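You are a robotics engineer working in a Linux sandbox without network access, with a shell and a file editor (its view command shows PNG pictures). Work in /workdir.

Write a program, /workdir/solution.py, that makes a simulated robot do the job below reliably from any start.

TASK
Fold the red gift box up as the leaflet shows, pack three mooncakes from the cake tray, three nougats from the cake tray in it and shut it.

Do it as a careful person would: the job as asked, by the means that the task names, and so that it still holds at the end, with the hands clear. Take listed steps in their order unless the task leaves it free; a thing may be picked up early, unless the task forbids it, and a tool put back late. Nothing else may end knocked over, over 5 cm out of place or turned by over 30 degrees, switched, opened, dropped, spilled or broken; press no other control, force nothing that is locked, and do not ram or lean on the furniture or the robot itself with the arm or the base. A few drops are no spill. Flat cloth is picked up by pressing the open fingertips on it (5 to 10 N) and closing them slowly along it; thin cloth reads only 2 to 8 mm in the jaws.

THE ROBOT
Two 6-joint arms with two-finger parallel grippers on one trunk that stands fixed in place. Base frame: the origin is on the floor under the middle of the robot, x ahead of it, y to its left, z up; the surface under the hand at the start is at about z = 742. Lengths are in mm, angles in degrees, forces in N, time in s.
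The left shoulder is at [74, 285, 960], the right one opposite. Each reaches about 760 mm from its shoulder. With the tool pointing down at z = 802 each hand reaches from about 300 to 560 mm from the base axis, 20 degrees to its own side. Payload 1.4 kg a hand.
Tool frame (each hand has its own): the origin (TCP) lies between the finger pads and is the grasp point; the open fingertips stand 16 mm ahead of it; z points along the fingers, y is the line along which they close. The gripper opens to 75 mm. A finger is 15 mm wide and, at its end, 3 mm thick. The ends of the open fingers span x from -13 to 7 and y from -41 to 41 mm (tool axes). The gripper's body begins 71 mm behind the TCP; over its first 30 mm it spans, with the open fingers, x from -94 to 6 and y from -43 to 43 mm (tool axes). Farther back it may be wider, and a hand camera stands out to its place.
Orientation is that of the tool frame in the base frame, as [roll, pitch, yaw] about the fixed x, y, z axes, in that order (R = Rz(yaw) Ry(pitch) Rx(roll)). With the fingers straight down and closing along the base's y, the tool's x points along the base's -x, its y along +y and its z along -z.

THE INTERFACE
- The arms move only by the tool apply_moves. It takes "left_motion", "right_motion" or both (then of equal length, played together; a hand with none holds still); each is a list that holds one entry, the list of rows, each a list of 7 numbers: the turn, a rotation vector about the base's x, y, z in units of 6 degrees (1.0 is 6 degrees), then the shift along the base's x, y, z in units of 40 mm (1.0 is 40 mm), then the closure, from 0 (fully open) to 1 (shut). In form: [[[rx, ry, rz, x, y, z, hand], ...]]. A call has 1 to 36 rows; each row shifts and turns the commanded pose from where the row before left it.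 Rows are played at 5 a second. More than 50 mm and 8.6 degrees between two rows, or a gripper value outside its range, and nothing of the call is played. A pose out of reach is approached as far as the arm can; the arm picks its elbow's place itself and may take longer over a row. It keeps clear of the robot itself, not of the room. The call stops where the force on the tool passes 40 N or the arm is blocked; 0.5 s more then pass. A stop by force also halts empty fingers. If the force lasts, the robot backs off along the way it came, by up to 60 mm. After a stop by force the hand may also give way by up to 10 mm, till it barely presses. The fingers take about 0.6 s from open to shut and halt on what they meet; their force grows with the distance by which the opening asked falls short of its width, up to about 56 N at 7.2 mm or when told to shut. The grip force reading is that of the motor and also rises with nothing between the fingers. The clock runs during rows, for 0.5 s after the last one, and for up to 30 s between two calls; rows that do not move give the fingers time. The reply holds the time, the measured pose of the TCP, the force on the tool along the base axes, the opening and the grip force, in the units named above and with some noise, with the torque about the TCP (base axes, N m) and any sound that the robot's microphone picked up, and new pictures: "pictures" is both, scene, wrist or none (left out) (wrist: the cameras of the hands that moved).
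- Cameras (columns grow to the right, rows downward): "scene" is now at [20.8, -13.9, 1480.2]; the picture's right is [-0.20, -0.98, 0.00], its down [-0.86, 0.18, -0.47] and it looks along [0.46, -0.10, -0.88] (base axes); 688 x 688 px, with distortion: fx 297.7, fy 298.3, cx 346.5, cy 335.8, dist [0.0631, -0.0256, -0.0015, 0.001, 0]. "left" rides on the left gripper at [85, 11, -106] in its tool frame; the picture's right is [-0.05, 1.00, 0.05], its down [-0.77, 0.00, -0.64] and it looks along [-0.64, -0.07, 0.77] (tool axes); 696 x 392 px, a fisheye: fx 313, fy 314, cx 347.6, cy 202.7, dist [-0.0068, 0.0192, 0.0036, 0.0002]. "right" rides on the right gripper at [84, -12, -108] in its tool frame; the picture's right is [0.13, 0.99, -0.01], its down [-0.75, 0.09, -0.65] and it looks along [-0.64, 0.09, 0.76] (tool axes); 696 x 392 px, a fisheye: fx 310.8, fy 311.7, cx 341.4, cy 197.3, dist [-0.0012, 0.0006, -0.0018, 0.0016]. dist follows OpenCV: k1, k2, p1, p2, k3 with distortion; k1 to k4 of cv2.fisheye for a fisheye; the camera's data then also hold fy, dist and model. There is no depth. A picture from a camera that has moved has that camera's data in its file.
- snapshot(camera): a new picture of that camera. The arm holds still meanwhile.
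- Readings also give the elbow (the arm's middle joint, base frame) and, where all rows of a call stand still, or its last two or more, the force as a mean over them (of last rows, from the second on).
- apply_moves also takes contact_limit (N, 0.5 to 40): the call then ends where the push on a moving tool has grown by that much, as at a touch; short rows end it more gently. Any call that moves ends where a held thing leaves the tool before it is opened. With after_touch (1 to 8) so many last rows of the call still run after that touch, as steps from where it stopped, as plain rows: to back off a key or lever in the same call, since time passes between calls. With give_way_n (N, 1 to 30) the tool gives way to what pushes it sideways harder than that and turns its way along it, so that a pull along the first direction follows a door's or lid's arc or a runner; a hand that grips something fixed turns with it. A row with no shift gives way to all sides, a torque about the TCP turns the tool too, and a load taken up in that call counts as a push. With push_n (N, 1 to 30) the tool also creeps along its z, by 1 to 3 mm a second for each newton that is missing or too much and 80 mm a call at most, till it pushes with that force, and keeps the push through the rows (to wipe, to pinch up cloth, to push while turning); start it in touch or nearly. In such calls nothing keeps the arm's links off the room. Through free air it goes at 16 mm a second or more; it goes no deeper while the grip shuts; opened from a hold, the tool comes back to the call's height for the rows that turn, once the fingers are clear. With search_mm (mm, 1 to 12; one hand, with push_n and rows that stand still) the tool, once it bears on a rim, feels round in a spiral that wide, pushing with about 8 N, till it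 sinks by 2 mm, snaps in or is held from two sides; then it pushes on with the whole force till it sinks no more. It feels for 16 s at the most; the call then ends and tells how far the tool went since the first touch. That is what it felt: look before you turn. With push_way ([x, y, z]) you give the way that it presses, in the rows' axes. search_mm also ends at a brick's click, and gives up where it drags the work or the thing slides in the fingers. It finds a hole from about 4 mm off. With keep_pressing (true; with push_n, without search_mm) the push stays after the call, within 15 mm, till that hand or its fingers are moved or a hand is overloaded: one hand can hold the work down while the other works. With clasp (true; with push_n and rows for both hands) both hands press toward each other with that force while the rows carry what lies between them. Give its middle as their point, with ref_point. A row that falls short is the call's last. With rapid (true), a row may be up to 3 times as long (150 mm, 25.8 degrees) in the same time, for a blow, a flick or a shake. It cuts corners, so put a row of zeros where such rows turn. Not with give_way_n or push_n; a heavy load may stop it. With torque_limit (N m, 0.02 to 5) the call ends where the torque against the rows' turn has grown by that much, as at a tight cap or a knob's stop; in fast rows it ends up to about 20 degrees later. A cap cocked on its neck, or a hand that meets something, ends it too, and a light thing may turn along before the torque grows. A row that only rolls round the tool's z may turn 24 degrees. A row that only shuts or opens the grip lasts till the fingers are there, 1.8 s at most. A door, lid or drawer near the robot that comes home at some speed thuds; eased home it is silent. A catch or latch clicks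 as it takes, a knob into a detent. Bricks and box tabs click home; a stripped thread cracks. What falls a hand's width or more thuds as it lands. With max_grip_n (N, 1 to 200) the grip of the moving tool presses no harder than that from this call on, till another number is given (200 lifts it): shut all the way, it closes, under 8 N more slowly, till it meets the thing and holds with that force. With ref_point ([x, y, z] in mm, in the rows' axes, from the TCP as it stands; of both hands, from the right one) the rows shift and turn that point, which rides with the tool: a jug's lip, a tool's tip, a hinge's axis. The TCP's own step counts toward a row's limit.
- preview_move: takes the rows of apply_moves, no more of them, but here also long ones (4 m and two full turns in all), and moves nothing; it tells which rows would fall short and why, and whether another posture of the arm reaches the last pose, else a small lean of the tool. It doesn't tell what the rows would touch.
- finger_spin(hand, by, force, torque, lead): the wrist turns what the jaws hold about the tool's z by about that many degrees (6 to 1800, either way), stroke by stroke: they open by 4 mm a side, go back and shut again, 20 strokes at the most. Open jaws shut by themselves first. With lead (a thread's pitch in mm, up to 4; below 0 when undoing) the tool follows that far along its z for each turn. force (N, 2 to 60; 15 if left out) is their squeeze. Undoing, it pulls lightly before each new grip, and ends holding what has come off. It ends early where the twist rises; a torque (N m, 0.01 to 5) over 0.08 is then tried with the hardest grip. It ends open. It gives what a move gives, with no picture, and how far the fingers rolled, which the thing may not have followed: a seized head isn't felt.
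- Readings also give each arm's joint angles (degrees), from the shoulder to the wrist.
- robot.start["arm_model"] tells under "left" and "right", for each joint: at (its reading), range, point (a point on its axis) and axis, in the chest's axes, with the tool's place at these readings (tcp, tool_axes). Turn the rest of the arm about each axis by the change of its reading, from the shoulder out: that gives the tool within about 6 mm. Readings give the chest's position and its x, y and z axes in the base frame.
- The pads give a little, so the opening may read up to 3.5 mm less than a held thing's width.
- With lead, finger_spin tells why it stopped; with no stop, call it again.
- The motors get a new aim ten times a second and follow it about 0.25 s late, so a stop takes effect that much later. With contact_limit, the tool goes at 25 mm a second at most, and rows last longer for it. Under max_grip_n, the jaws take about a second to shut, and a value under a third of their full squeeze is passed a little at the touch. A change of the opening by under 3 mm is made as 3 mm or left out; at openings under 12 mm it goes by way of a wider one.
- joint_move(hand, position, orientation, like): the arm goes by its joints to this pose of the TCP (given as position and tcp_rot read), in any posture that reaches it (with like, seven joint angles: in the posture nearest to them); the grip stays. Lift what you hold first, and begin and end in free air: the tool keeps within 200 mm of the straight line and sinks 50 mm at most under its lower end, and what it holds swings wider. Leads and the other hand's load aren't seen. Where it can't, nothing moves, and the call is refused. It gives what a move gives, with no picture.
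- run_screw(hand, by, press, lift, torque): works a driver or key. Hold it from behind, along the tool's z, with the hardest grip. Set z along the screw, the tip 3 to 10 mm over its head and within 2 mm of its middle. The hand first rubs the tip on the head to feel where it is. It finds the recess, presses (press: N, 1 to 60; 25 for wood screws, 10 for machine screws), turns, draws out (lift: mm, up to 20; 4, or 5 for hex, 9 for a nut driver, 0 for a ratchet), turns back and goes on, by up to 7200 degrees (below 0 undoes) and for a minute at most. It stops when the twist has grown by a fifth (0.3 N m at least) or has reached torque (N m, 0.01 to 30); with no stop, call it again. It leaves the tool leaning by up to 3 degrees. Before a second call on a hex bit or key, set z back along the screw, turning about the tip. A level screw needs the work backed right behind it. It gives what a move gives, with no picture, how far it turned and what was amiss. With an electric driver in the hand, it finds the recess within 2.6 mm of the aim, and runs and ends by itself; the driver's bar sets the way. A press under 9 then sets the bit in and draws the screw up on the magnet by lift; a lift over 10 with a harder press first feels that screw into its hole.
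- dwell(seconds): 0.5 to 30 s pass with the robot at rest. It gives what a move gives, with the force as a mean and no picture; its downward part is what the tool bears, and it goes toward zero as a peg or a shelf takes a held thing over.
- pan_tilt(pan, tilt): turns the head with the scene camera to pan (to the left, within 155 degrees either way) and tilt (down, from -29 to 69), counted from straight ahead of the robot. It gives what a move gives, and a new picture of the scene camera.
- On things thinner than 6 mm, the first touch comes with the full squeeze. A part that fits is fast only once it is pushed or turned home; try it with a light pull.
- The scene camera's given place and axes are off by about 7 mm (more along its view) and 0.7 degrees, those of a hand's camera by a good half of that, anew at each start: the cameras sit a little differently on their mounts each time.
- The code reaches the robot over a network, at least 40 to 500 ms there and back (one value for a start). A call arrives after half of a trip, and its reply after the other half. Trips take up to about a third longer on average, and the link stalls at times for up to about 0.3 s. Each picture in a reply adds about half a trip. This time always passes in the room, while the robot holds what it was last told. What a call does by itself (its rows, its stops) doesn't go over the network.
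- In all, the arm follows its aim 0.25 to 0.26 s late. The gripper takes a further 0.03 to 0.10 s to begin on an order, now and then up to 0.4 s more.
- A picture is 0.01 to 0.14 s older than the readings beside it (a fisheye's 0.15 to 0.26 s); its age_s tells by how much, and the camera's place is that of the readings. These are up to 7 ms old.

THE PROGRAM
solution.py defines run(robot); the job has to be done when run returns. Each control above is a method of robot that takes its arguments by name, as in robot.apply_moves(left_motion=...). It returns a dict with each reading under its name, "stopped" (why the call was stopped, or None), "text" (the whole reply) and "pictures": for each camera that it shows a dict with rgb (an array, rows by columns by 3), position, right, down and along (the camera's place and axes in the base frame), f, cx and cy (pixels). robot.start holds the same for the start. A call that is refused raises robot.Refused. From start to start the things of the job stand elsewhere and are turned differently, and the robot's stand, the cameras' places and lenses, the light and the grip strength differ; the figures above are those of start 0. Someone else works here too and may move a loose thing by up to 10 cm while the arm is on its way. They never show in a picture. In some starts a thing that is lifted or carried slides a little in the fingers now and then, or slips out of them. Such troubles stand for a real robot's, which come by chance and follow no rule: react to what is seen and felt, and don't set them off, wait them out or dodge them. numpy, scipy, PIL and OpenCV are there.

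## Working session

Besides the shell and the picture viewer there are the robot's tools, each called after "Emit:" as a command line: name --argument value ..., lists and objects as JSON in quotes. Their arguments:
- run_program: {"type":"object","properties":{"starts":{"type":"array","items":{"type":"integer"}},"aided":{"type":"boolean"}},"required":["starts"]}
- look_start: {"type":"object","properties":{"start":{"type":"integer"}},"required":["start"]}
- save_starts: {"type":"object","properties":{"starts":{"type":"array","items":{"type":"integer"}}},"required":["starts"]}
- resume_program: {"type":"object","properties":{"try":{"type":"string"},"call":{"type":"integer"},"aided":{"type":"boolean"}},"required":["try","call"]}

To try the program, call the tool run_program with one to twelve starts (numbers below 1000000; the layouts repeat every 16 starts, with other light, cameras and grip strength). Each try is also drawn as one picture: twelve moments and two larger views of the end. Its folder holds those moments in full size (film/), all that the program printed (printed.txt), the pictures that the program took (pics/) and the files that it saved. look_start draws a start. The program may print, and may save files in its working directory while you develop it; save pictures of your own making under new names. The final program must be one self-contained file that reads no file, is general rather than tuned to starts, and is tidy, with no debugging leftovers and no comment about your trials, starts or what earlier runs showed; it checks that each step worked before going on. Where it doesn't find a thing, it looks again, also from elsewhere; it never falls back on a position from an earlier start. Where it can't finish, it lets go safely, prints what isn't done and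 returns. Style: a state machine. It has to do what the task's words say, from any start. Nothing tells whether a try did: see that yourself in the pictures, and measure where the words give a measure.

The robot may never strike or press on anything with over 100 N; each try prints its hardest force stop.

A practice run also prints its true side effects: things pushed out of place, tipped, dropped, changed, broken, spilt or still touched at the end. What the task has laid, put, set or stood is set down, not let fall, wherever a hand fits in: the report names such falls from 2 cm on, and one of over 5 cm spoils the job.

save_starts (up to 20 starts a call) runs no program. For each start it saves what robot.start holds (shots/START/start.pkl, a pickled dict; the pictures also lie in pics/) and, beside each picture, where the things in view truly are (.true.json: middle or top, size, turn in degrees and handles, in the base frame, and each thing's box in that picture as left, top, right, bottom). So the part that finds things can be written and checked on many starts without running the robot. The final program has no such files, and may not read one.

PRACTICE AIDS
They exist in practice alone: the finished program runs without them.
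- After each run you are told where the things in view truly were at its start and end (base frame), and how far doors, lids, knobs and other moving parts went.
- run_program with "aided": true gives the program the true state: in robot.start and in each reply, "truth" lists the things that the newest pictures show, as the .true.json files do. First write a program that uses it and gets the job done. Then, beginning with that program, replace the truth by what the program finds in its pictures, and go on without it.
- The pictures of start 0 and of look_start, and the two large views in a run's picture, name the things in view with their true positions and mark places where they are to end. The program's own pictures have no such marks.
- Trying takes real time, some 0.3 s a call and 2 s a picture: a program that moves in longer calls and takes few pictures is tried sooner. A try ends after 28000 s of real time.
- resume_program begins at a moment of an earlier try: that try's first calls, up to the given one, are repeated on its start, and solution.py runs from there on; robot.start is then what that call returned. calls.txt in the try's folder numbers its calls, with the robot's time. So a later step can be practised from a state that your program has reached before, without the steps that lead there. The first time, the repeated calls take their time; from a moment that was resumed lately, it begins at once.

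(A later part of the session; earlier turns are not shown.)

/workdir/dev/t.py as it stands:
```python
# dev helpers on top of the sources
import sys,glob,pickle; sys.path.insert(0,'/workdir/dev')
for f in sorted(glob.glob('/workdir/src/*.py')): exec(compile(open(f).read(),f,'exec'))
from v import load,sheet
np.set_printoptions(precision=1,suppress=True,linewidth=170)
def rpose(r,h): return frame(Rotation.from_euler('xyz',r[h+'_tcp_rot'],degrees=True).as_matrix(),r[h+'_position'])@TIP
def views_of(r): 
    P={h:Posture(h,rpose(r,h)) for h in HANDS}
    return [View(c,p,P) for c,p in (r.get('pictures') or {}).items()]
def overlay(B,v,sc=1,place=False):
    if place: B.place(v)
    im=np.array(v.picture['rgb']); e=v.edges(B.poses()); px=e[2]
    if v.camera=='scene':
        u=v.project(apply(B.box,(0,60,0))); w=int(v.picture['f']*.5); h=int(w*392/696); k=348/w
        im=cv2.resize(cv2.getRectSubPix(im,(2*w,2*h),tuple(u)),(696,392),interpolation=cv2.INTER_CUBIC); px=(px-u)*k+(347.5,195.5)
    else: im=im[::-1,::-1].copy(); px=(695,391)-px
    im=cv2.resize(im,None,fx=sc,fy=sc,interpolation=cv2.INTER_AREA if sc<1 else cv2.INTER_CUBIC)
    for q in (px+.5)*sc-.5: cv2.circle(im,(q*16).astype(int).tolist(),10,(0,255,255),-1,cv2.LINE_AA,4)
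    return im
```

```bash
cd /workdir && cat src/c_arms.py; cat dev/g.sh dev/c.sh; cat dev/harness.py
```

```text
# ---------------------------------------------------------------- moving

Goal = namedtuple("Goal", "pose opening force", defaults=(None, np.zeros(3)))


def within_reach(hand, pose, margin=8):
    """The pose, with the fingers leaning outward and turning back as far as the joints need to keep a margin."""
    for _ in range(30):
        posture = Posture(hand, pose)
        _, _, elbow, wrist, _, spin = posture.angles
        if elbow > JOINT_RANGE[2, 0] + 2 * margin and wrist < JOINT_RANGE[3, 1] - margin:
            break
        pose = about(pose[:3, 3], posture.axes[1], -1.5) @ pose
    excess = spin - np.clip(spin, *JOINT_RANGE[5] + (margin, -margin))
    return pose @ frame(turn(Z, HANDS[hand] * excess))


def raised(goal, height):
    return goal._replace(pose=shifted(goal.pose, height * Z))


def placed(origin, goal):
    return Goal(origin @ goal.pose, goal.opening, origin[:3, :3] @ goal.force)


class Arms:
    """Moves the hands to true poses, and leads the soft joints so that they give a wanted force."""

    def __init__(self, robot, belief):
        self.robot, self.belief, self.reading = robot, belief, robot.start
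        self.command = {hand: self.read(hand) for hand in HANDS}
        self.opening = {hand: self.width(hand) for hand in HANDS}
        self.heard = ""

    def note(self, reading):
        self.reading = reading
        self.heard += "".join(re.findall(r"heard:.*", reading["text"]))

    def read(self, hand):
        rotation = Rotation.from_euler("xyz", self.reading[hand + "_tcp_rot"], degrees=True)
        return frame(rotation.as_matrix(), self.reading[hand + "_position"]) @ TIP

    def pose(self, hand):
        return self.belief.arm_error(hand, Posture(hand, self.read(hand))) @ self.read(hand)

    def tip(self, hand):
        return self.pose(hand)[:3, 3]

    def width(self, hand):
        return self.reading[hand + "_gripper_width"]

    def carries(self, hand):
        return self.opening[hand] < 1 and self.width(hand) > 15

    def force(self, hand):
        return np.array(self.reading[hand + "_contact_force"])

    def aim(self, hand, goal):
        pose = goal.pose
        for _ in range(2):
            pose = np.linalg.inv(self.belief.arm_error(hand, Posture(hand, pose))) @ goal.pose
        return within_reach(hand, Posture(hand, pose).led(goal.force), 3)

    def move(self, step=40.0, settle=0, options=(), **paths):
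        """Take hands through lists of goals, `step` mm a row; tell why that was stopped, if it was."""
        track = {hand: [(self.command[hand], self.opening[hand])] for hand in paths}
        for goals in zip(*paths.values()):
            legs = {hand: between(track[hand][-1][0], self.aim(hand, goal)) for hand, goal in zip(paths, goals)}
            count = int(max(max(length(spin) / 8, length(shift) / step) for spin, shift in legs.values())) + 1
            for (hand, (spin, shift)), goal in zip(legs.items(), goals):
                pose, opening = track[hand][-1]
                change = 0 if goal.opening is None else goal.opening - opening
                track[hand] += [(frame(turn(spin, share) @ pose[:3, :3], pose[:3, 3] + share * shift),
                                 opening + share * change) for share in np.arange(1, count + 1) / count]
        for points in track.values():
            points += points[-1:] * settle
        for first in range(0, len(points) - 1, 36):
            parts = {hand: points[first:first + 37] for hand, points in track.items()}
            motions = {hand + "_motion": [list(map(self.row, part, part[1:]))] for hand, part in parts.items()}
            self.note(self.robot.apply_moves(**motions, **dict(options)))
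            short = {hand: int(row) for hand, row in re.findall(r"(\w+) hand out of reach.*?row (\d+)", self.reading["text"])}
            for hand, part in parts.items():
                self.command[hand], self.opening[hand] = part[min(short.values(), default=-1) - (hand in short)]
            if self.reading["stopped"] and not short:
                self.command = {hand: self.read(hand) for hand in HANDS}
            if self.reading["stopped"] or short:
                raise Trouble(self.reading["stopped"] or "a hand fell short of its goal")

    @staticmethod
    def row(start, end):
        spin, shift = between(*(pose @ np.linalg.inv(TIP) for pose, _ in (start, end)))
        return np.r_[spin / 6, shift / 40, np.clip(1 - end[1] / OPEN, 0, 1)].tolist()

    def route(self, hand, goal, height):
        """Goals that take a hand up to a height, across, and down; it turns at the end that is on its own side."""
        start, end = (within_reach(hand, shifted(pose, Z * max(height - pose[2, 3], 0)))
                      for pose in (self.pose(hand), goal.pose))
        yaws = [bearing(posture.axes[1]) - 90 + HANDS[hand] * posture.angles[5]
                for posture in (Posture(hand, start), Posture(hand, end))]
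        lean, shift = between(*(frame(turn(Z, -yaw) @ pose[:3, :3], pose[:3, 3]) for yaw, pose in zip(yaws, (start, end))))
        goals = []
        for share in np.linspace(0, 1, 9):
            turned = np.clip(2 * share - (shift[1] * HANDS[hand] > 0), 0, 1)
            spin = turn(Z, np.interp(turned, (0, 1), yaws)) @ turn(lean, turned) @ turn(Z, -yaws[0])
            pose = within_reach(hand, frame(spin @ start[:3, :3], start[:3, 3] + share * shift))
            if 0 < share < 1:
                pose = shifted(pose, X * max(26 - deck_gap(Posture(hand, pose).balls(OPEN)), 0))
            goals.append(Goal(pose, np.interp(share, (0, 1), (self.opening[hand], goal.opening))))
        return goals + [goal]

    def travel(self, height, **goals):
        """Take hands over a height to their goals; one waits where it would come near the other."""
        self.belief.play.update(dict.fromkeys(goals, 0))
        routes = {hand: [Goal(self.pose(hand), self.opening[hand])] for hand in HANDS}
        for hand, goal in goals.items():
            routes[hand] += self.route(hand, goal, height)
        left, right = ([Posture(hand, goal.pose).balls(goal.opening) for goal in routes[hand]] for hand in HANDS)
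        timings = {(0, 0): (25, [])}
        for i, j in list(np.ndindex(len(left), len(right)))[1:]:
            room, steps = max((timings[key] for key in ((i - 1, j - 1), (i - 1, j), (i, j - 1)) if key in timings),
                              key=lambda timing: timing[0] - 0.5 * len(timing[1]))
            timings[i, j] = min(room, gap(left[i], right[j])), steps + [dict(left=i, right=j)]
        self.move(48, 1, **{hand: [routes[hand][step[hand]] for step in timings[i, j][1]] for hand in goals})
        for hand in goals:  # rows are relative, so in free air their sum is drawn toward the reading
            spin, shift = between(self.command[hand], self.read(hand))
            lost = length(spin) > 2.5 or length(shift) > 10
            self.command[hand] = self.read(hand) if lost else shifted(self.command[hand], 0.25 * shift)

    def touch(self, **goals):
        """Lower hands through their goals until they bear on something; tell how far above the goals that is."""
        self.move(20, **{hand: [Goal(shifted(goal.pose, height * Z)) for height in (15, 8, 3)] for hand, goal in goals.items()})
        friction, heights = {hand: np.clip(self.force(hand)[2], 0, 6) for hand in goals}, {}
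        for height in np.arange(1, -16, -1.5):
            self.move(**{hand: [Goal(shifted(goals[hand].pose, height * Z), None, -2 * Z)] for hand in goals.keys() - heights})
            for hand in goals.keys() - heights:
                if self.force(hand)[2] > friction[hand] + 4:
                    heights[hand] = self.tip(hand)[2] - goals[hand].pose[2, 3]
            if len(heights) == len(goals):
                return heights
        raise Trouble("the fingertips found nothing to bear on")

    def wait(self, seconds):
        self.note(self.robot.dwell(seconds=seconds))

    def view(self, camera):
        picture = self.robot.snapshot(camera=camera)["pictures"][camera]
        return View(camera, picture, {hand: Posture(hand, self.read(hand)) for hand in HANDS})


#!/bin/bash
# g.sh run start from to [width]
awk -v a=$3 -v b=$4 '/^#/{n=substr($1,2)+0} /^==/{match($0,/@[0-9]+/); n=substr($0,RSTART+1,RLENGTH-1)+0} n>=a&&n<=b' /workdir/runs/$(printf %03d $1)_start$2/log.txt | cut -c1-${5:-200}
#!/bin/bash
# c.sh run start from to [hand] : compact log of one hand
h=${5:-r}; o=$([ $h = r ] && echo l || echo r); [ $h = b ] && o=X
/workdir/dev/g.sh $1 $2 $3 $4 300 | sed -E "s/ $o\[[^]]*\] F\([^)]*\) w[0-9]+//; s/!stopped in row [0-9]+ \([a-z ]*\): the held thing left the tool; the commanded pose is now the measured one\.?/!HELD/; s/; the commanded pose is now the measured one//; s/(-?[0-9]+)\.[0-9]([] ])/\1\2/g; s/rgb=\(([-0-9]+,[-0-9]+),[0-9]+,([-0-9]+),0\)/B(\1,\2)/" | grep -v -E "^   gl|^#[0-9]+$"

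# ================= dev harness
import pickle, base64, traceback, zlib, time as _time, sys as _sys
np.set_printoptions(precision=1, suppress=True, linewidth=170)
LOG = open('log.txt', 'w')
def say(*a): _print(*a, file=LOG, flush=True)
_print = print
def print(*a): say('  !!', *a)
def ab(n): return {'lid': 'lid'}.get(n, ''.join(w[0] for w in n.split()))
def I(v): return '(' + ','.join('%.0f' % x for x in np.ravel(v)) + ')'
def PB(b): return I([*b[:2, 3], bearing(b[:, 0])])
class Spy:
    def __init__(s, r, n): s.r = r; s.n = n; s.start = r.start; s.Refused = r.Refused; s.log = []; s.T = {}; s.said = {}; s.job = None; s.last = r.start; s.truth(r.start)
    def truth(s, r):
        o = ''
        for t in r.get('truth') or []:
            n = t['name'].replace('red gift box ', ''); s.T[n] = t
            v = round(t['now']) if 'now' in t else (*map(int, t['centre']), int(t['yaw']), t['tilt']) if n in ('red gift box', 'cake tray') else 0
            if v != s.said.get(n, 0): s.said[n] = v; o += ' %s=%s' % (ab(n), str(v).replace(' ', ''))
        return o
    def __getattr__(s, name):
        def call(**k):
            r = getattr(s.r, name)(**k); s.n += 1
            if name == 'preview_move': return r
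            s.last = {**s.last, **r}
            o = ''
            f = lambda v: ' '.join('%.0f' % x for x in v)
            for h in HANDS:
                if h + '_motion' in k and s.job:
                    A = s.job.arms; A.reading = r
                    o += ' %s[%s] F(%s) w%.0f' % (h[0], ' '.join('%.1f' % x for x in apply(np.linalg.inv(s.job.belief.box), A.tip(h))), f(r[h + '_contact_force']), r[h + '_gripper_width'])
            for l in r['text'].split('\n'):
                if l and not l.startswith(('time_s', 'left_', 'right_', 'chest', 'head pan', 'left joints allow', 'right joints allow', 'taken', 'stops so far')): o += ' !' + l[:260]
            o += s.truth(r)
            if o: say('#%d' % s.n + o)
            pics = {c: dict(p, rgb=cv2.imencode('.jpg', np.asarray(p['rgb']), [1, 96, cv2.IMWRITE_JPEG_SAMPLING_FACTOR, cv2.IMWRITE_JPEG_SAMPLING_FACTOR_444])[1]) for c, p in (r.get('pictures') or {}).items()}
            s.log.append(dict(n=s.n, name=name, args=k, r={**s.last, 'pictures': pics}, T=dict(s.T), B=pickle.dumps(s.job.belief.__dict__) if pics else None))
            return r
        return call
    def mark(s, tag):
        j = s.job
        say('== %s @%d t=%.0f cpu=%.0f' % (tag, s.n, s.last['time_s'], _time.process_time()))
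        flat = lambda v: ('NT', type(v).__name__, tuple(v)) if hasattr(v, '_fields') else [flat(x) for x in v] if type(v) is list else v
        open('cp%d.pkl' % s.n, 'wb').write(pickle.dumps((s.n, j.belief.__dict__, j.arms.command, j.arms.opening, {k: flat(v) for k, v in j.__dict__.items() if k not in ('arms', 'belief', 'robot')})))
def unflat(v): return globals()[v[1]](*v[2]) if type(v) is tuple and len(v) == 3 and type(v[0]) is str and v[0] == 'NT' else [unflat(x) for x in v] if type(v) is list else v
def wrap(owner, name, after):
    f = owner[name] if type(owner) is dict else getattr(owner, name)
    def g(*a, **k):
        r = None
        try:
            r = f(*a, **k); return r
        finally: after(r, *a, **k)
    owner.__setitem__(name, g) if type(owner) is dict else setattr(owner, name, g)
AG = [0]; SAID = {}
def _upd(r, B, views): AG[0] = r or 0; SPY.log[-1].setdefault('fits', []).append((None, pickle.dumps(B.__dict__), [v.camera for v in views]))
def _fit(tag):
    def f(r, j, *a, **k):
        A = j.belief.angles; T = SPY.T; b = T.get('red gift box')
        say('   %s %.2f' % (tag, AG[0]), *([PB(j.belief.box) + ('e' + I([*(j.belief.mean[:3] - b['centre']), wrapped(j.belief.mean[3] - b['yaw'])]) if b else '')] * (tag != 'gl')),
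            *['%s=%.0f' % (ab(n), A[n]) + ('(%.0f)' % T[n]['now'] if n in T and abs(T[n]['now'] - A[n]) > 2 else '') for n in FOLDS
              if tag != 'gl' and (abs(A[n] - SAID.get(n, 0)) > 4 or (n in T and abs(T[n]['now'] - A[n]) > 8))])
        if tag != 'gl': SAID.update(A)
    return f
def _ch(c): return I([x for x in c if np.ndim(x) == 0 and not isinstance(x, Crease)]) if np.ndim(c[0]) == 0 else ''
def _lean(w): return '%.0f' % np.degrees(np.arccos(-w.goals[0].pose[2, 2].clip(-1, 1)))
def _tray(r, j, *a):
    t = SPY.T.get('cake tray')
    if j.tray: say('   tray', PB(j.tray.pose) + I(j.tray.size[:2]), '%.2f' % j.tray.match, 'e' + I(j.tray.pose[:2, 3] - t['centre'][:2]) if t else '', ''.join(sorted(c.kind[0] for c in j.cakes)))
def _cake(r, view, guess, spread, *a):
    if r and _sys._getframe(2).f_code.co_name != 'find_cakes':
        T = [t for t in SPY.last.get('truth') or [] if t['name'] == r.kind]; t = min(T, key=lambda t: length(r.foot - t['centre']), default=None)
        say('   cake', r.kind[0], I(r.foot - guess.foot), '%.0f %.2f' % (r.size, r.match), 'e' + I([*(r.foot - t['centre'])[:2], wrapped(r.yaw - t['yaw'], 90)]) if t else '')
def instrument():
    wrap(Belief, 'update', _upd); wrap(Worker, 'survey', _fit('sv')); wrap(Worker, 'glance', _fit('gl')); wrap(Worker, 'calibrate', _fit('cal'))
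    wrap(Worker, 'hover', lambda r, j, ways: say('   ways', *[h[0] + _ch(w.choice) + _lean(w) for h, w in ways.items()]))
    wrap(Worker, 'better_place', lambda r, j, works: r is None or say('   slide', PB(r)))
    wrap(Worker, 'see_tray', _tray); wrap(globals(), 'fit_cake', _cake)
def until(j, *ends):
    while j.state in STATES and j.state not in ends:
        n = SPY.n; s = j.state; j.step()
        if SPY.n > n: SPY.mark(s)
def main(j): until(j); say('END', j.state); j.finish()
def run(robot):
    global SPY
    st = pickle.loads(zlib.decompress(base64.b64decode(STATE))) if STATE else None
    SPY = Spy(robot, st[0] if st else 0); j = SPY.job = Job(SPY); instrument()
    if st: j.belief.__dict__.update(st[1]); j.arms.command, j.arms.opening = st[2:4]; j.__dict__.update({k: unflat(v) for k, v in st[4].items()})
    try: main(j)
    except Exception: say("EXC " + "".join(traceback.format_exc().splitlines(1)[-1:])[:300] + " ".join(f"{f.name}:{f.lineno}" for f in traceback.extract_tb(_sys.exc_info()[2])))
    finally:
        SPY.mark('end'); pickle.dump(SPY.log, open('out2.pkl', 'wb'))
```

```bash
cd /workdir && bash dev/g.sh 94 4 500 530 230
```

```text
#503 l[-92.8 199.4 70.0] F(0 1 0) w40 r[37.6 -31.0 70.6] F(-2 -0 1) w0
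#505 rfe=90
   gl 1.00
   ways l(-1,10)10 r(38,-31)26
#506 r[39.0 -31.4 5.3] F(0 -0 1) w0
#507 r[38.7 -31.1 2.3] F(-5 -3 3) w0 rgb=(401,-32,751,-9,0)
#508 r[39.0 -31.2 2.3] F(1 -0 4) w0
#509 r[39.0 -31.2 1.9] F(-4 -2 5) w0
#510 r[38.6 -31.1 1.7] F(4 2 8) w0
#511 r[39.2 -33.2 -1.1] F(-2 -0 20) w0
#512 l[-94.0 199.3 22.9] F(-1 1 3) w40 r[39.2 -33.2 -1.1] F(-1 -0 21) w0
#513 l[-97.5 201.5 22.0] F(1 -1 2) w3 rgb=(402,-32,751,-9,0) llw=81
#514 l[-96.1 197.9 39.8] F(0 0 -7) w3 r[39.8 -33.6 -1.0] F(-1 0 19) w0 rgb=(402,-31,751,-9,0) lid=-6
#515 l[-97.3 183.2 65.2] F(-1 2 -5) w3 r[39.9 -34.5 0.2] F(0 1 22) w0 rgb=(401,-32,754,-9,2) llw=82 lbe=79 lid=-1
#516 l[-101.3 165.1 88.0] F(-2 4 -6) w3 r[37.2 -35.6 1.4] F(-1 -0 25) w0 rgb=(400,-34,758,-8,4) llw=83 lbe=80 lid=4
#517 l[-102.2 136.4 102.5] F(-3 4 -8) w3 r[38.1 -34.3 0.2] F(-1 -2 24) w0 rgb=(399,-34,754,-8,2) iw=100 wt=79 lbe=86 lid=-6
#518 l[-105.4 106.9 110.4] F(-4 9 -8) w3 r[37.4 -35.7 -0.3] F(1 -1 25) w0 rgb=(397,-36,753,-6,1) llw=84 lbe=88 lid=-9
#520 l[-104.4 162.1 76.2] F(-2 -2 0) w3 r[38.3 -35.6 -0.8] F(1 -0 22) w0 rgb=(399,-36,751,-7,0) llw=83 lbe=82 lid=5
#521 l[-95.7 167.8 79.4] F(1 -2 0) w40 lid=-1
#522 l[-94.5 143.8 129.5] F(0 0 -2) w40 r[38.3 -35.6 -0.8] F(1 -0 22) w0
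#523 r[37.7 -34.6 18.0] F(1 -0 -1) w0
#524 l[-114.5 256.7 161.8] F(1 -0 0) w75 r[-65.5 -60.6 162.9] F(1 -0 0) w75 ls=88
   sv 0.88 (404,-39,-7)e(5,-3,1,0) wt=90(79) iw=90(100) bw=25(-0) llw=96(83)
== raise back @527 t=1142 cpu=117
#528 l[-352.3 621.8 247.8] F(1 1 2) w75 r[-202.8 -608.3 248.2] F(-1 2 -1) w75
   tray (486,-337,87)(212,294) 0.77 e(1,-5) mmmnnn
== find cakes @530 t=1152 cpu=120
```

```bash
cd /workdir && bash dev/c.sh 94 4 531 568 r | cut -c1-170; echo ...; bash dev/c.sh 94 4 607 672 r | cut -c1-170
```

```text
#531 r[16 -287 148] F(-0 0 1) w75
#533 r[107 -252 52] F(-0 0 2) w75 bw=25
   cake m (-0,0,0) 45 0.89 e(1,-7,-1)
#535 r[106 -251 32] F(-1 -0 1) w61
#536 r[106 -250 9] F(-0 -1 1) w61
#537 r[104 -250 5] F(-3 0 1) w61
#538 r[104 -250 5] F(-1 -1 2) w61
#539 r[104 -251 2] F(2 0 1) w61
#540 r[103 -251 2] F(1 0 3) w61
#541 r[104 -251 2] F(0 1 6) w61
#542 r[107 -251 6] F(1 0 0) w45
#543 r[107 -250 36] F(-1 -0 -2) w45
== take cake @543 t=1177 cpu=121
#544 r[49 39 73] F(-4 -3 0) w45
   cake m (-4,-0,0) 45 0.62 e(1,-5,-3)
#546 r[50 38 9] F(-3 -2 4) w45
#547 r[49 38 9] F(-3 -1 1) w53
#548 r[50 38 77] F(4 4 -1) w53
   cake m (2,-1,0) 46 0.80 e(8,-6,-4)
== place cake @549 t=1187 cpu=121
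#550 r[20 -298 149] F(0 1 2) w75
#552 r[130 -322 53] F(1 -0 2) w75
   cake n (-2,-1,0) 47 0.73 e(-2,-6,-2)
#554 r[129 -322 32] F(-2 0 0) w62
#555 r[129 -323 9] F(0 0 2) w62
#556 r[126 -323 5] F(4 -1 -0) w62
#557 r[126 -323 2] F(-2 1 1) w62
#558 r[126 -323 2] F(-4 -0 4) w62
#559 r[126 -323 2] F(-2 0 5) w62
#560 r[126 -323 1] F(0 0 8) w62
#561 r[129 -323 4] F(-1 0 -0) w49
#562 r[128 -323 33] F(-0 0 -1) w49
== take cake @562 t=1208 cpu=122
#563 r[54 -27 71] F(-3 -2 -1) w49
   cake n (4,-1,0) 50 0.45 e(5,-5,-1)
#565 r[47 -27 6] F(-4 -2 0) w49
#566 r[46 -28 4] F(2 1 -0) w57 ls=89
#567 r[46 -26 74] F(1 1 -3) w57
   cake n (-4,1,0) 50 0.70 e(2,-2,1)
== place cake @568 t=1218 cpu=122
...
#607 r[-82 -294 147] F(0 0 1) w75
#609 r[32 -340 52] F(-0 0 1) w75
   cake n (-2,-3,0) 49 0.73 e(-2,-7,-1)
#611 r[30 -343 31] F(1 1 2) w63
#612 r[30 -345 6] F(0 1 1) w63
#613 r[27 -344 4] F(2 -0 0) w63
#614 r[27 -344 3] F(-4 2 7) w63
#615 r[30 -344 5] F(-2 1 0) w49
#616 r[30 -344 36] F(1 0 -3) w49
== take cake @616 t=1300 cpu=127
#617 r[-54 -25 70] F(-2 -2 -1) w49
   cake n (1,-1,0) 49 0.46 e(4,-4,-2)
#619 r[-54 -28 6] F(-2 -2 -1) w49
#620 r[-54 -28 5] F(0 0 2) w57
#621 r[-54 -28 73] F(-0 -0 -3) w57
   cake n (20,-16,0) 50 0.72 e(24,-18,5)
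== place cake @622 t=1310 cpu=127
#623 r[-201 -610 248] F(-0 2 -1) w75
   tray (485,-338,87)(212,294) 0.81 e(0,-6) m
== find cakes @625 t=1317 cpu=129
#626 r[-96 -261 150] F(0 0 0) w75
#628 r[-39 -12 53] F(2 2 0) w75
   cake n (16,-17,0) 48 1.21 e(-17,-1,-2)
#630 r[-21 -27 32] F(-2 -2 1) w62
#631 r[-20 -28 9] F(0 -0 1) w62
#632 r[-21 -29 4] F(-4 -1 2) w62
#633 r[-21 -28 3] F(-1 -1 4) w62
#634 r[-21 -27 2] F(-2 -1 4) w62
#635 r[-21 -27 2] F(-3 -1 5) w62
#636 r[-21 -27 1] F(-3 -1 10) w62
#637 r[-21 -27 3] F(-2 -1 -1) w49
#638 r[-21 -28 34] F(0 0 -2) w49
== take cake @638 t=1342 cpu=130
#639 r[-51 -28 70] F(2 1 0) w49
   cake n (-10,1,0) 50 0.65 e(24,-5,-5)
#641 r[-42 -27 6] F(-2 -2 -0) w49
#642 r[-42 -27 6] F(0 -0 1) w57
#643 r[-42 -28 74] F(0 1 -2) w57
   cake n (18,-2,0) 50 0.86 e(-9,-2,-3)
== place cake @644 t=1351 cpu=131
#645 r[-200 -609 248] F(-0 3 -1) w73
   tray (486,-336,87)(212,294) 0.87 e(1,-4) mn
== find cakes @647 t=1359 cpu=133
#648 r[-111 -187 148] F(-1 0 1) w73
#650 r[6 -245 51] F(-1 -0 2) w73
   cake m (-2,-0,0) 46 0.83 e(2,-3,-1)
#652 r[4 -246 32] F(-1 0 2) w61
#653 r[3 -245 8] F(0 -1 2) w61
#654 r[1 -246 4] F(-1 -0 2) w61
#655 r[1 -246 3] F(-1 -1 5) w61
#656 r[1 -247 3] F(-4 -0 11) w61
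#657 r[4 -246 5] F(1 0 0) w45
#658 r[4 -246 37] F(2 0 -3) w45
== take cake @658 t=1382 cpu=134
#659 r[-49 38 69] F(-3 -2 -1) w45
   cake m (3,-1,0) 46 0.79 e(7,-4,-1)
#661 r[-52 36 7] F(-3 -3 1) w45
#662 r[-52 36 6] F(-0 0 2) w53
#663 r[-53 35 75] F(-2 -2 -1) w53
   cake m (20,-13,0) 46 0.82 e(-21,-10,23)
== place cake @664 t=1392 cpu=134
#665 r[-201 -608 245] F(-1 2 -2) w75
   tray (486,-338,87)(212,294) 0.88 e(1,-6) n
== find cakes @667 t=1404 cpu=141
#668 r[-123 -106 147] F(1 1 0) w75
#670 r[-33 44 53] F(-1 -1 1) w75
   cake m (8,2,0) 61 0.81 e(-18,10,-19)
== take cake @671 t=1418 cpu=142
#672 r[-200 -609 247] F(-1 2 -1) w75
```

```bash
cd /workdir && cat src/bb_things.py
```

```text
# ---------------------------------------------------------------- cakes, tray and table

KINDS = ("mooncake", "nougat")
CAKE_SIZE, CAKE_SHAPE = 47.0, np.array([1, 1, 0.43])
TRAY_FLOOR, TRAY_RIM = 4.0, 12.0
Cake = namedtuple("Cake", "kind foot yaw size match")
Tray = namedtuple("Tray", "pose size match")
Table = namedtuple("Table", "normals offsets")


def make_wrapper():
    """Points on a cake of size one, with their normals and areas; the band on its top counts against its colour."""
    def scatter(count):
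        return [((index + 0.5) / count - 0.5, (index * 0.618034 + 0.5 / count) % 1 - 0.5) for index in range(count)]

    patches = [((x, y, 1), Z, (-0.3 if 0.24 < x < 0.47 and abs(y) < 0.45 else 1) / 144) for x, y in scatter(144)]
    for normal in (X, Y, -X, -Y):
        patches += [(normal / 2 + x * np.cross(normal, Z) + (y + 0.5) * Z, normal, CAKE_SHAPE[2] / 55) for x, y in scatter(55)]
    return [np.array(column, float) for column in zip(*patches)]


WRAPPER_PLACE, WRAPPER_NORMAL, WRAPPER_AREA = make_wrapper()
RIM_NORMAL = np.repeat([X, Y, -X, -Y], 17, 0)
RIM_PLACE = RIM_NORMAL / 2 + scaled(np.tile(np.linspace(-0.42, 0.42, 17), 4), np.cross(Z, RIM_NORMAL))


def fit_cake(view, guess, spread, sizes=7):
    """The cake near a guess that fits a picture best."""
    colour, sight = view.colours[guess.kind], unit(view.pose[:3, 3] - guess.foot)
    around = guess.foot + WRAPPER_PLACE * (guess.size * CAKE_SHAPE + (spread, spread, 0))
    full = max(np.percentile(sample(colour, view.project(around)), 93), 0.25)
    votes = np.clip(6 * colour / full - 2.7, -1, 1) * np.maximum(view.clear, colour > full / 2)

    def score(trials):
        turns, sizes = turn(Z, -trials[:, 3]), trials[:, 4]
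        points = trials[:, None, :3] + sizes[:, None, None] * (WRAPPER_PLACE * CAKE_SHAPE) @ turns
        shown = np.maximum(WRAPPER_NORMAL @ turns @ sight, 0) * WRAPPER_AREA
        return dot(sample(votes, view.project(points)), shown) * (sizes / guess.size) ** 2

    best, match = climb(score, np.r_[guess.foot, 0, guess.size], (spread, spread, 0, 200, sizes))
    return Cake(guess.kind, best[:3], *best[3:], match)


def find_cakes(view, floor):
    """The cakes that a picture shows, best first: patches of their colour that are as large as a cake and no larger."""
    grid, cakes = table_grid(floor, 4), []
    for kind in KINDS:
        patch = np.float32(sample(view.colours[kind], view.project(grid + 17 * Z)) > 0.17)
        fill = cv2.blur(patch, (9, 9)) * (cv2.dilate(cv2.blur(patch, (31, 31)), disc(35)) < 0.8) * (grid[..., 0] < 750)
        while fill.max() > 0.45:
            place = grid.reshape(-1, 3)[fill.argmax()]
            cake = fit_cake(view, Cake(kind, place, 0, CAKE_SIZE, 0), 12)
            cakes += [cake] * int(cake.match > 0.3 and all(length(cake.foot - known.foot) > 36 for known in cakes))
            fill[length(grid - cake.foot) < 40] = 0
    return sorted(cakes, key=lambda cake: -cake.match)


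def cake_balls(cakes):
    corners = np.array(list(product((-0.36, 0, 0.36), (-0.36, 0, 0.36), (0.25,))))
    return balls_at(np.reshape([cake.foot + cake.size * corners @ turn(Z, -cake.yaw) for cake in cakes], (-1, 3)), 8)


def fit_tray(view, middle, cakes, spread):
    """The tray near a point of the table: its rim is a thin dark line around the cakes."""
    grey, free = np.log(view.rgb.mean(2) + 10), np.uint8(view.card < -0.5)
    corners = cake_balls(cakes)[:, :3]
    for pixel in view.project(corners):
        cv2.circle(free, pixel.round().astype(int).tolist(), 4, 0, -1)

    def tray(trials, match=0):
        return Tray(frame(turn(Z, trials[..., 3]), trials[..., :3]), trials[..., 4:], match)

    def score(trials):
        pose, size, _ = tray(trials)
        pixels = view.project(np.array([apply(pose, RIM_PLACE * size[:, None] + out * RIM_NORMAL + 6 * Z) for out in (-2, -11, 7)]))
        shades = sample(grey, pixels)
        line = np.clip(shades[1:] - shades[0], -0.04, 0.1).mean(0) * sample(free, pixels).min(0)
        outside = (abs(apply(np.linalg.inv(pose), corners)) - size[:, None] / 2)[..., :2].max(2) + 8
        return 10 * line.mean(1) - 0.002 * np.clip(outside, 0, 10).sum(1)

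    fits = [climb(score, np.r_[middle, yaw, 190, 268, 0], (spread, spread, 0, 12, 22, 26, 0)) for yaw in range(0, 180, 20)]
    return tray(*max(fits, key=lambda fit: fit[1]))


def rim_balls(tray, radius=5):
    return balls_at(apply(tray.pose, RIM_PLACE * tray.size - 3 * RIM_NORMAL + 7 * Z), radius)


def find_table(view, points):
    """The right and the front edge of the table on which these points lie. An edge may hide behind the deck."""
    def score(normals, offsets, places):
        line = scaled(offsets, normals)[:, None] + scaled(places, np.cross(Z, normals)[:, None]) + points[0, 2] * Z
        pixels = view.project(line + scaled([[[5], [13], [21]], [[-5], [-13], [-21]]], normals)[..., None, :])
        pixels = np.moveaxis(pixels, 2, 0)
        step = length(np.diff(np.median(sample(view.rgb, pixels), 2), axis=1))[:, 0]
        return ((np.minimum(step, 14 + 0.1 * step) - 9) * (sample(view.card, pixels).max((1, 2)) < -0.5)).mean(1)

    def right_score(trials):
        normals = heading(trials[:, 0])
        return score(normals, (normals @ points.T).min(1) - trials[:, 1], -np.arange(330, 900, 15))

    (yaw, beyond), _ = climb(right_score, np.array([90, 330]), (30, 290))
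    normals = heading(np.array([yaw, yaw - 90]))
    right, front = (normals @ points.T).min(1) - (beyond, 20)
    fronts = np.arange(front, 0, -2)
    scores = score(np.tile(normals[1], (len(fronts), 1)), fronts, right + np.arange(20, 1300, 15))
    return Table(normals, np.array([right, fronts[scores.argmax()]]))


def inset(table, points):
    """How far points lie inside the table's edges."""
    return (points @ table.normals.T - table.offsets).min(-1)


def find_clutter(view, height, known):
    """Balls that cover what else stands on the table: coloured things, and the leaflet with its two large red pictures."""
    grid = table_grid(height, 5)
    pixels = view.project(grid)
    rgb, apart = sample(view.rgb, pixels), gap(balls_at(grid[:, :, None], 0), known) > 30
    cold = (rgb[..., 1] > 1.4 * rgb[..., 0] + 10) & apart
    balls = [balls_at(grid[::5, ::5][cv2.erode(np.uint8(cold), disc(3))[::5, ::5] > 0] + 20 * Z, 35)]
    pictures = cv2.morphologyEx(np.uint8((sample(view.redness, pixels) > 0.25) & apart), cv2.MORPH_OPEN, disc(4))
    count, labels = cv2.connectedComponents(pictures)
    middles = sorted((grid[labels == label].mean(0) for label in range(1, count)), key=lambda middle: middle[0])[:2]
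    if len(middles) == 2:
        along = unit(np.subtract(*sorted(middles, key=lambda middle: -middle[1])))
        foot = frame(turn(Z, bearing(along) - 90), np.mean(middles, 0))
        balls.append(balls_at(apply(foot, [(0.3 * z - 45, y, z) for y in range(-200, 193, 32) for z in range(0, 260, 40)]), 30))
    return np.concatenate(balls)
```

```bash
cd /workdir && python dev/p.py 94.4 618:r 622:r 660:r 664:r -s 1 2>&1 | tail -2
```

```text
(no output)
```

View /workdir/tmp/a.png

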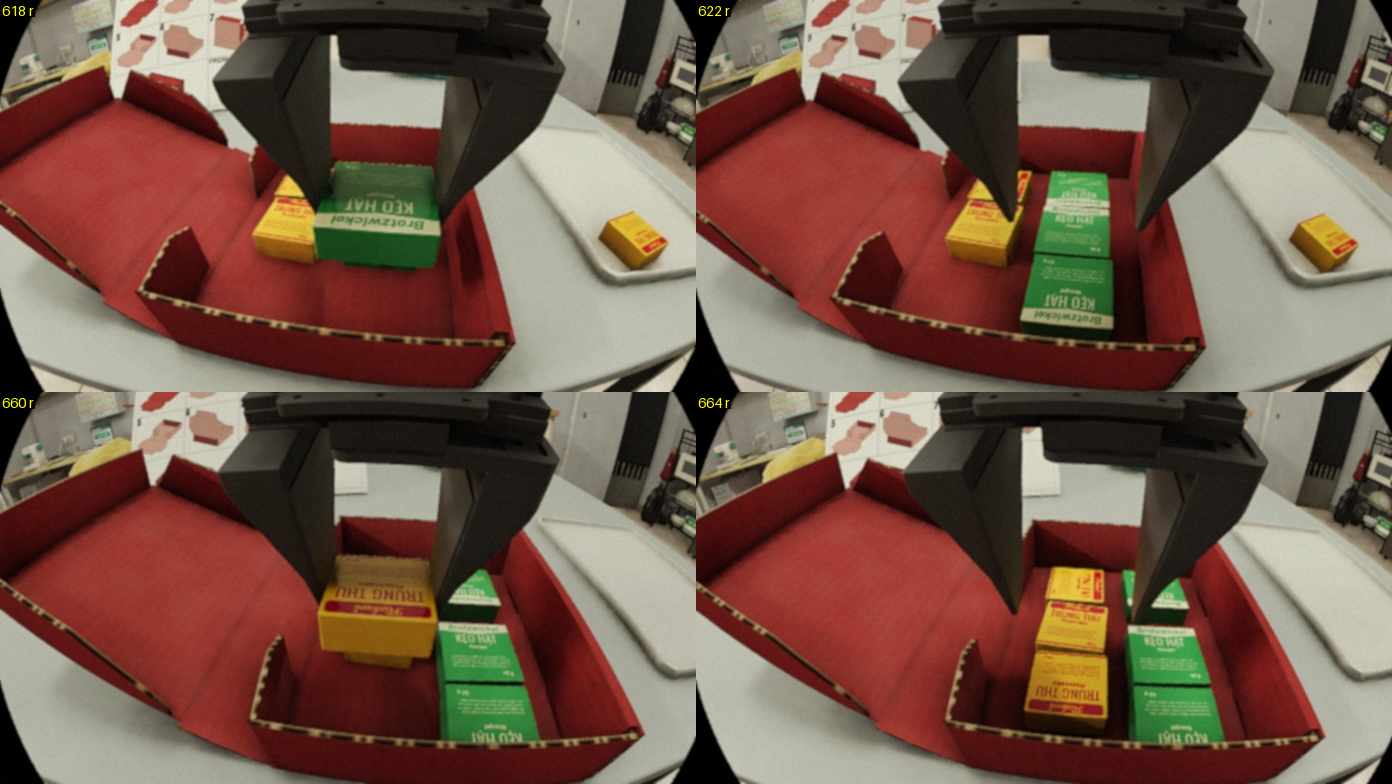

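```bash
cd /workdir && sed -n 1,110p src/b_sight.py
```

```text
# ---------------------------------------------------------------- seeing

TABLE_HEIGHT = 742.0
Marks = namedtuple("Marks", "panel points outward face backed cut")


def table_grid(height, step):
    x, y = np.meshgrid(np.arange(100, 950, step), np.arange(-700, 900, step), indexing="ij")
    return np.stack([x, y, np.full(x.shape, height)], -1)


def disc(radius):
    return cv2.getStructuringElement(cv2.MORPH_ELLIPSE, (2 * radius + 1,) * 2)


def sample(image, pixels):
    """The values of an image at these pixels; zero outside it."""
    count = pixels.size // 2
    rows = np.resize(np.clip(pixels, -9, 9999).astype(np.float32), (count // 256 + 1, 256, 2))
    values = cv2.remap(np.float32(image), rows, None, cv2.INTER_LINEAR)
    return values.reshape(-1, *image.shape[2:])[:count].reshape(pixels.shape[:-1] + image.shape[2:])


class View:
    """One picture, with the postures in which the arms were read."""

    def __init__(self, camera, picture, postures):
        self.camera, self.picture, self.postures = camera, picture, postures
        axes = Rotation.from_matrix(np.column_stack([picture[key] for key in ("right", "down", "along")]))
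        self.pose = self.given = frame(axes.as_matrix(), picture["position"])
        rgb = cv2.GaussianBlur(np.asarray(picture["rgb"], np.float32), (0, 0), 0.7)
        table = sample(rgb, self.project(table_grid(TABLE_HEIGHT, 10)[20:60, 25:130]))
        white = np.median(np.r_[table[table.min(2) > np.maximum(0.68 * table.max(2), 90)], [(128, 128, 128)] * 20], 0)
        self.rgb = rgb * np.float32(white.mean() / white)
        red, green, blue = np.moveaxis(self.rgb, -1, 0)
        self.redness = (red - green) / (red + green + 30)
        self.colours = {  # mooncakes are wrapped in yellow and nougats in green
            "mooncake": (np.minimum(red, green) - blue - np.maximum(0.7 * red - green, 0)) / (np.maximum(red, green) + 20),
            "nougat": (1.5 * green - red - 0.5 * blue) / (green + 20) * (green > 1.12 * red),
        }
        dark = ((self.rgb.max(2) < 100) & (red - green < 22)).astype(np.uint8)
        hidden = cv2.dilate(cv2.erode(dark, disc(2 if camera == "scene" else 4)), disc(4 if camera == "scene" else 8))
        if camera == "scene":
            for posture in postures.values():
                for point in np.concatenate([np.linspace(*posture.points[i:i + 2], 12) for i in (1, 2)]):
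                    radius = 55 * picture["f"] / ((point - self.pose[:3, 3]) @ self.pose[:3, 2])
                    centre = np.clip(self.project(point + 25 * Z), -999, 1999)
                    cv2.circle(hidden, centre.astype(int).tolist(), int(abs(radius)), 1, -1)
            deck = [(x, y, DECK_TOP) for x in (0, DECK_FRONT + 25) for y in (-450, 0, 450)]
            cv2.fillConvexPoly(hidden, cv2.convexHull(self.project(np.array(deck)).astype(np.int32)), 1)
        self.clear = 1 - hidden.astype(np.float32)
        cakes = cv2.erode(np.uint8(np.maximum(*self.colours.values()) > 0.3), disc(1))
        self.bare = self.clear * (1 - cv2.dilate(cakes, disc(3 if camera == "scene" else 12)))
        self.card = np.clip((self.redness - 0.16) * 15, -1, 1) * self.bare

    def project(self, points):
        x, y, z = np.moveaxis((points - self.pose[:3, 3]) @ self.pose[:3, :3], -1, 0)
        lens = self.picture
        k = lens["dist"]
        if lens["model"] == "fisheye":
            radius = np.hypot(x, y) + 1e-9
            angle = np.minimum(np.arctan2(radius, z), 1.6)
            scale = angle * np.polyval([*k[::-1], 1], angle ** 2) / radius
            u, v = x * scale, y * scale
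        else:
            x, y = x / z, y / z
            square = np.minimum(x * x + y * y, 3)
            scale = np.polyval([k[4], k[1], k[0], 1], square)
            u = x * scale + 2 * k[2] * x * y + k[3] * (square + 2 * x * x)
            v = y * scale + 2 * k[3] * x * y + k[2] * (square + 2 * y * y)
        return np.stack([lens["cx"] + lens["f"] * u, lens["cy"] + lens["fy"] * v], -1)

    def scale(self, points):
        return self.picture["f"] / length(points - self.pose[:3, 3])

    def fingertip(self, tip, root):
        """The pixel of the dark fingertip that is expected at `tip`."""
        tip, root = self.project(np.array([tip, root]))
        grid = tip + np.stack(np.meshgrid(*[np.arange(-80, 80, 0.4)] * 2), -1)
        dark = (sample(self.rgb, grid).max(2) < 95).astype(np.uint8)
        labels = cv2.connectedComponents(cv2.morphologyEx(dark, cv2.MORPH_OPEN, disc(3)))[1]
        pixels = grid[labels == np.bincount(labels[(length(grid - root) < 15) & (labels > 0)], minlength=1).argmax()]
        ahead = pixels @ unit(tip - root)
        return pixels[ahead > ahead.max() - 1.5].mean(0) + 0.7 * unit(tip - root)

    def find_card(self, angles, box, turns):
        """The pose at which card that is folded so covers the most red; `box` stands unless another is clearly better."""
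        points = card_balls(panel_poses(np.eye(4), angles))[:, :3]
        points = points + 0.03 * (points.mean(0) - points)
        grid = table_grid(box[2, 3], 5)
        middle = grid.reshape(-1, 3)[cv2.GaussianBlur(sample(self.card, self.project(grid)), (0, 0), 20).argmax()]

        def pose(trials):
            return frame(turn(Z, trials[..., 3]), trials[..., :3]) @ frame(origin=points.mean(0) * (-1, -1, 0))

        def score(poses):
            return sample(self.card, self.project(apply(poses, points))).mean(-1)

        matches = [(box, score(box) + 0.12)]
        for yaw in bearing(box[:, 0]) + turns:
            best, match = climb(lambda trials: score(pose(trials)), np.r_[middle, yaw], (80, 80, 0, 50), 160, 7)
            matches.append((pose(best), match))
        return max(matches, key=lambda match: match[1])[0]

    def cover(self, poses, names):
        """The pixels that these panels cover."""
        mask = np.zeros(self.redness.shape, np.uint8)
        for name in names:
            outline = self.project(apply(poses[name], MARK_PLACE[MARK_PANEL == list(PANELS).index(name)]))
            cv2.fillPoly(mask, [outline.round().astype(np.int32)], 1)
```

```bash
cd /workdir && bash dev/c.sh 94 14 535 602 r | grep -v "^#5[0-9][0-9] r.* w6" | cut -c1-330; echo; bash dev/c.sh 94 8 685 716 r | cut -c1-330
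```

```text
#535 r[321 723 266] F(-0 2 -2) w75
   tray (403,-359,65)(212,291) 0.58 e(3,-5) mmmnnn
== find cakes @537 t=1240 cpu=183
#538 r[130 466 148] F(-0 -0 0) w75 bw=27 lbe=86
#540 r[48 524 54] F(-0 -1 1) w75
   cake m (-0,1,0) 49 0.80 e(5,-7,-1)
#548 r[48 522 3] F(1 -0 1) w49
#549 r[49 523 34] F(0 -1 -2) w49
== take cake @549 t=1264 cpu=184
#550 r[-53 41 72] F(-8 -7 -1) w49
   cake m (5,0,0) 50 0.65 e(13,-3,-3)
#552 r[-46 38 4] F(3 5 -2) w49
#553 r[-45 38 2] F(4 3 0) w57
#554 r[-46 37 73] F(-4 -4 1) w57
   cake m (1,1,0) 49 0.56 e(16,-2,1)
== place cake @555 t=1276 cpu=184
#556 r[133 457 148] F(-2 -0 -1) w73
#558 r[26 455 52] F(-0 -0 2) w73
   cake m (5,4,0) 48 0.72 e(6,-3,-1)
#566 r[22 452 4] F(-1 -0 1) w49
#567 r[24 451 34] F(-0 -1 -2) w49
== take cake @567 t=1298 cpu=185
#568 r[0 36 71] F(1 2 0) w49
   cake m (4,-0,0) 49 0.73 e(10,-5,-3)
#570 r[4 38 5] F(-5 -4 1) w49
#571 r[5 39 4] F(1 2 -2) w57
#572 r[5 38 73] F(-3 -6 -1) w57
   cake m (16,13,0) 50 0.75 e(-23,6,-0)
== place cake @573 t=1310 cpu=186
#574 r[323 724 264] F(-1 2 -2) w75
   tray (402,-359,64)(210,290) 0.52 e(2,-5) mmnnn
== find cakes @576 t=1319 cpu=190
#577 r[128 398 147] F(0 -1 0) w75
#579 r[-2 29 53] F(1 0 1) w75 B(450,359,179) lf=91 lid=-4 bw=14 lbe=85
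#580 lf=90
   cake m (-20,-9,0) 33 -0.28 e(-66,-233,6)
== take cake @580 t=1332 cpu=191
#581 r[323 723 267] F(0 -2 1) w75
   tray (404,-358,65)(212,293) 0.62 e(4,-4) mmnnn
== find cakes @583 t=1342 cpu=195
#584 r[110 615 148] F(-1 -0 2) w75 lf=83 lid=-3
#586 r[-39 804 54] F(0 1 2) w75
   cake n (3,-2,0) 50 0.75 e(3,-8,-0)
#595 r[-41 807 3] F(0 -0 0) w51
#596 r[-40 808 33] F(1 0 -2) w51
== take cake @596 t=1370 cpu=197
#597 r[-54 19 158] F(-2 -2 2) w51 !right hand out of reach, approached as far as the arm can: row 35 (row 35: the arm can't take that pose from this posture; short by 9 mm and 7 degrees) bw=11
  !! place cake: a hand fell short of its goal
== place cake @597 t=1378 cpu=197
#599 bw=10
#601 r[-53 20 156] F(-1 -2 0) w51 !right hand out of reach, approached as far as the arm can: row 1 (row 1: the arm can't take that pose from this posture; short by 2 mm and 7 degrees)
   sv 0.98 (458,360,177)e(8,1,-0,-2) bw=24(10) lfe=89(79) rlw=91(82)
  !! recover: a hand fell short of its goal
== recover @601 t=1383 cpu=197

#685 r[0 38 70] F(-2 -4 0) w46
   cake m (7,2,0) 48 0.86 e(-3,10,0)
#687 r[-7 38 6] F(0 1 -0) w46
#688 r[-8 37 4] F(1 1 -1) w54
#689 r[-8 37 73] F(1 -0 -0) w54
   cake m (20,6,0) 48 0.68 e(18,16,-0)
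== place cake @690 t=1580 cpu=231
#691 r[-410 -567 253] F(-1 1 0) w75
   tray (396,-291,122)(206,276) 0.70 e(-2,11) mmnn
== find cakes @693 t=1588 cpu=233
#694 r[-159 -237 147] F(-1 -1 2) w75
#696 r[4 43 52] F(-0 -2 2) w75
   cake m (20,6,0) 59 0.84 e(-28,11,1)
#698 r[25 44 32] F(-3 -3 0) w75
#699 r[24 44 7] F(-5 -4 1) w75 rbe=83
#700 r[24 44 5] F(2 3 3) w75 bw=22 rs=90
#701 r[24 44 4] F(3 3 5) w75 bw=20
#702 r[25 43 7] F(1 -0 -0) w46
#703 r[25 43 7] F(0 1 0) w74
  !! take cake: the fingers did not close on the cake
== take cake @703 t=1614 cpu=235
#704 r[24 42 5] F(1 3 -1) w74
#705 r[24 41 17] F(3 3 -1) w74
#706 r[36 38 32] F(-0 -1 -1) w74
#707 r[-122 -137 159] F(-1 -0 -0) w74
   sv 0.97 (400,28,13)e(-6,11,2,2) wt=90(74) iw=89(105)
== recover @710 t=1625 cpu=236
#711 r[-163 -244 147] F(0 1 2) w74
#713 r[2 44 71] F(-0 1 1) w74 !right hand out of reach, approached as far as the arm can: row 10 (row 10: the arm would meet the other arm; short by 18 mm and 0 degrees)
  !! take cake: a hand fell short of its goal
== take cake @713 t=1634 cpu=237
#714 r[2 44 71] F(0 1 1) w74 !right hand out of reach, approached as far as the arm can: row 1 (row 1: the arm would meet the other arm; short by 9 mm and 0 degrees)
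#715 r[2 45 69] F(3 2 0) w74 !left hand out of reach, approached as far as the arm can: row 1 (row 1: the arm would meet the other arm; short by 5 mm and 0 degrees)
#716 r[14 42 67] F(-2 -3 -0) w74
```

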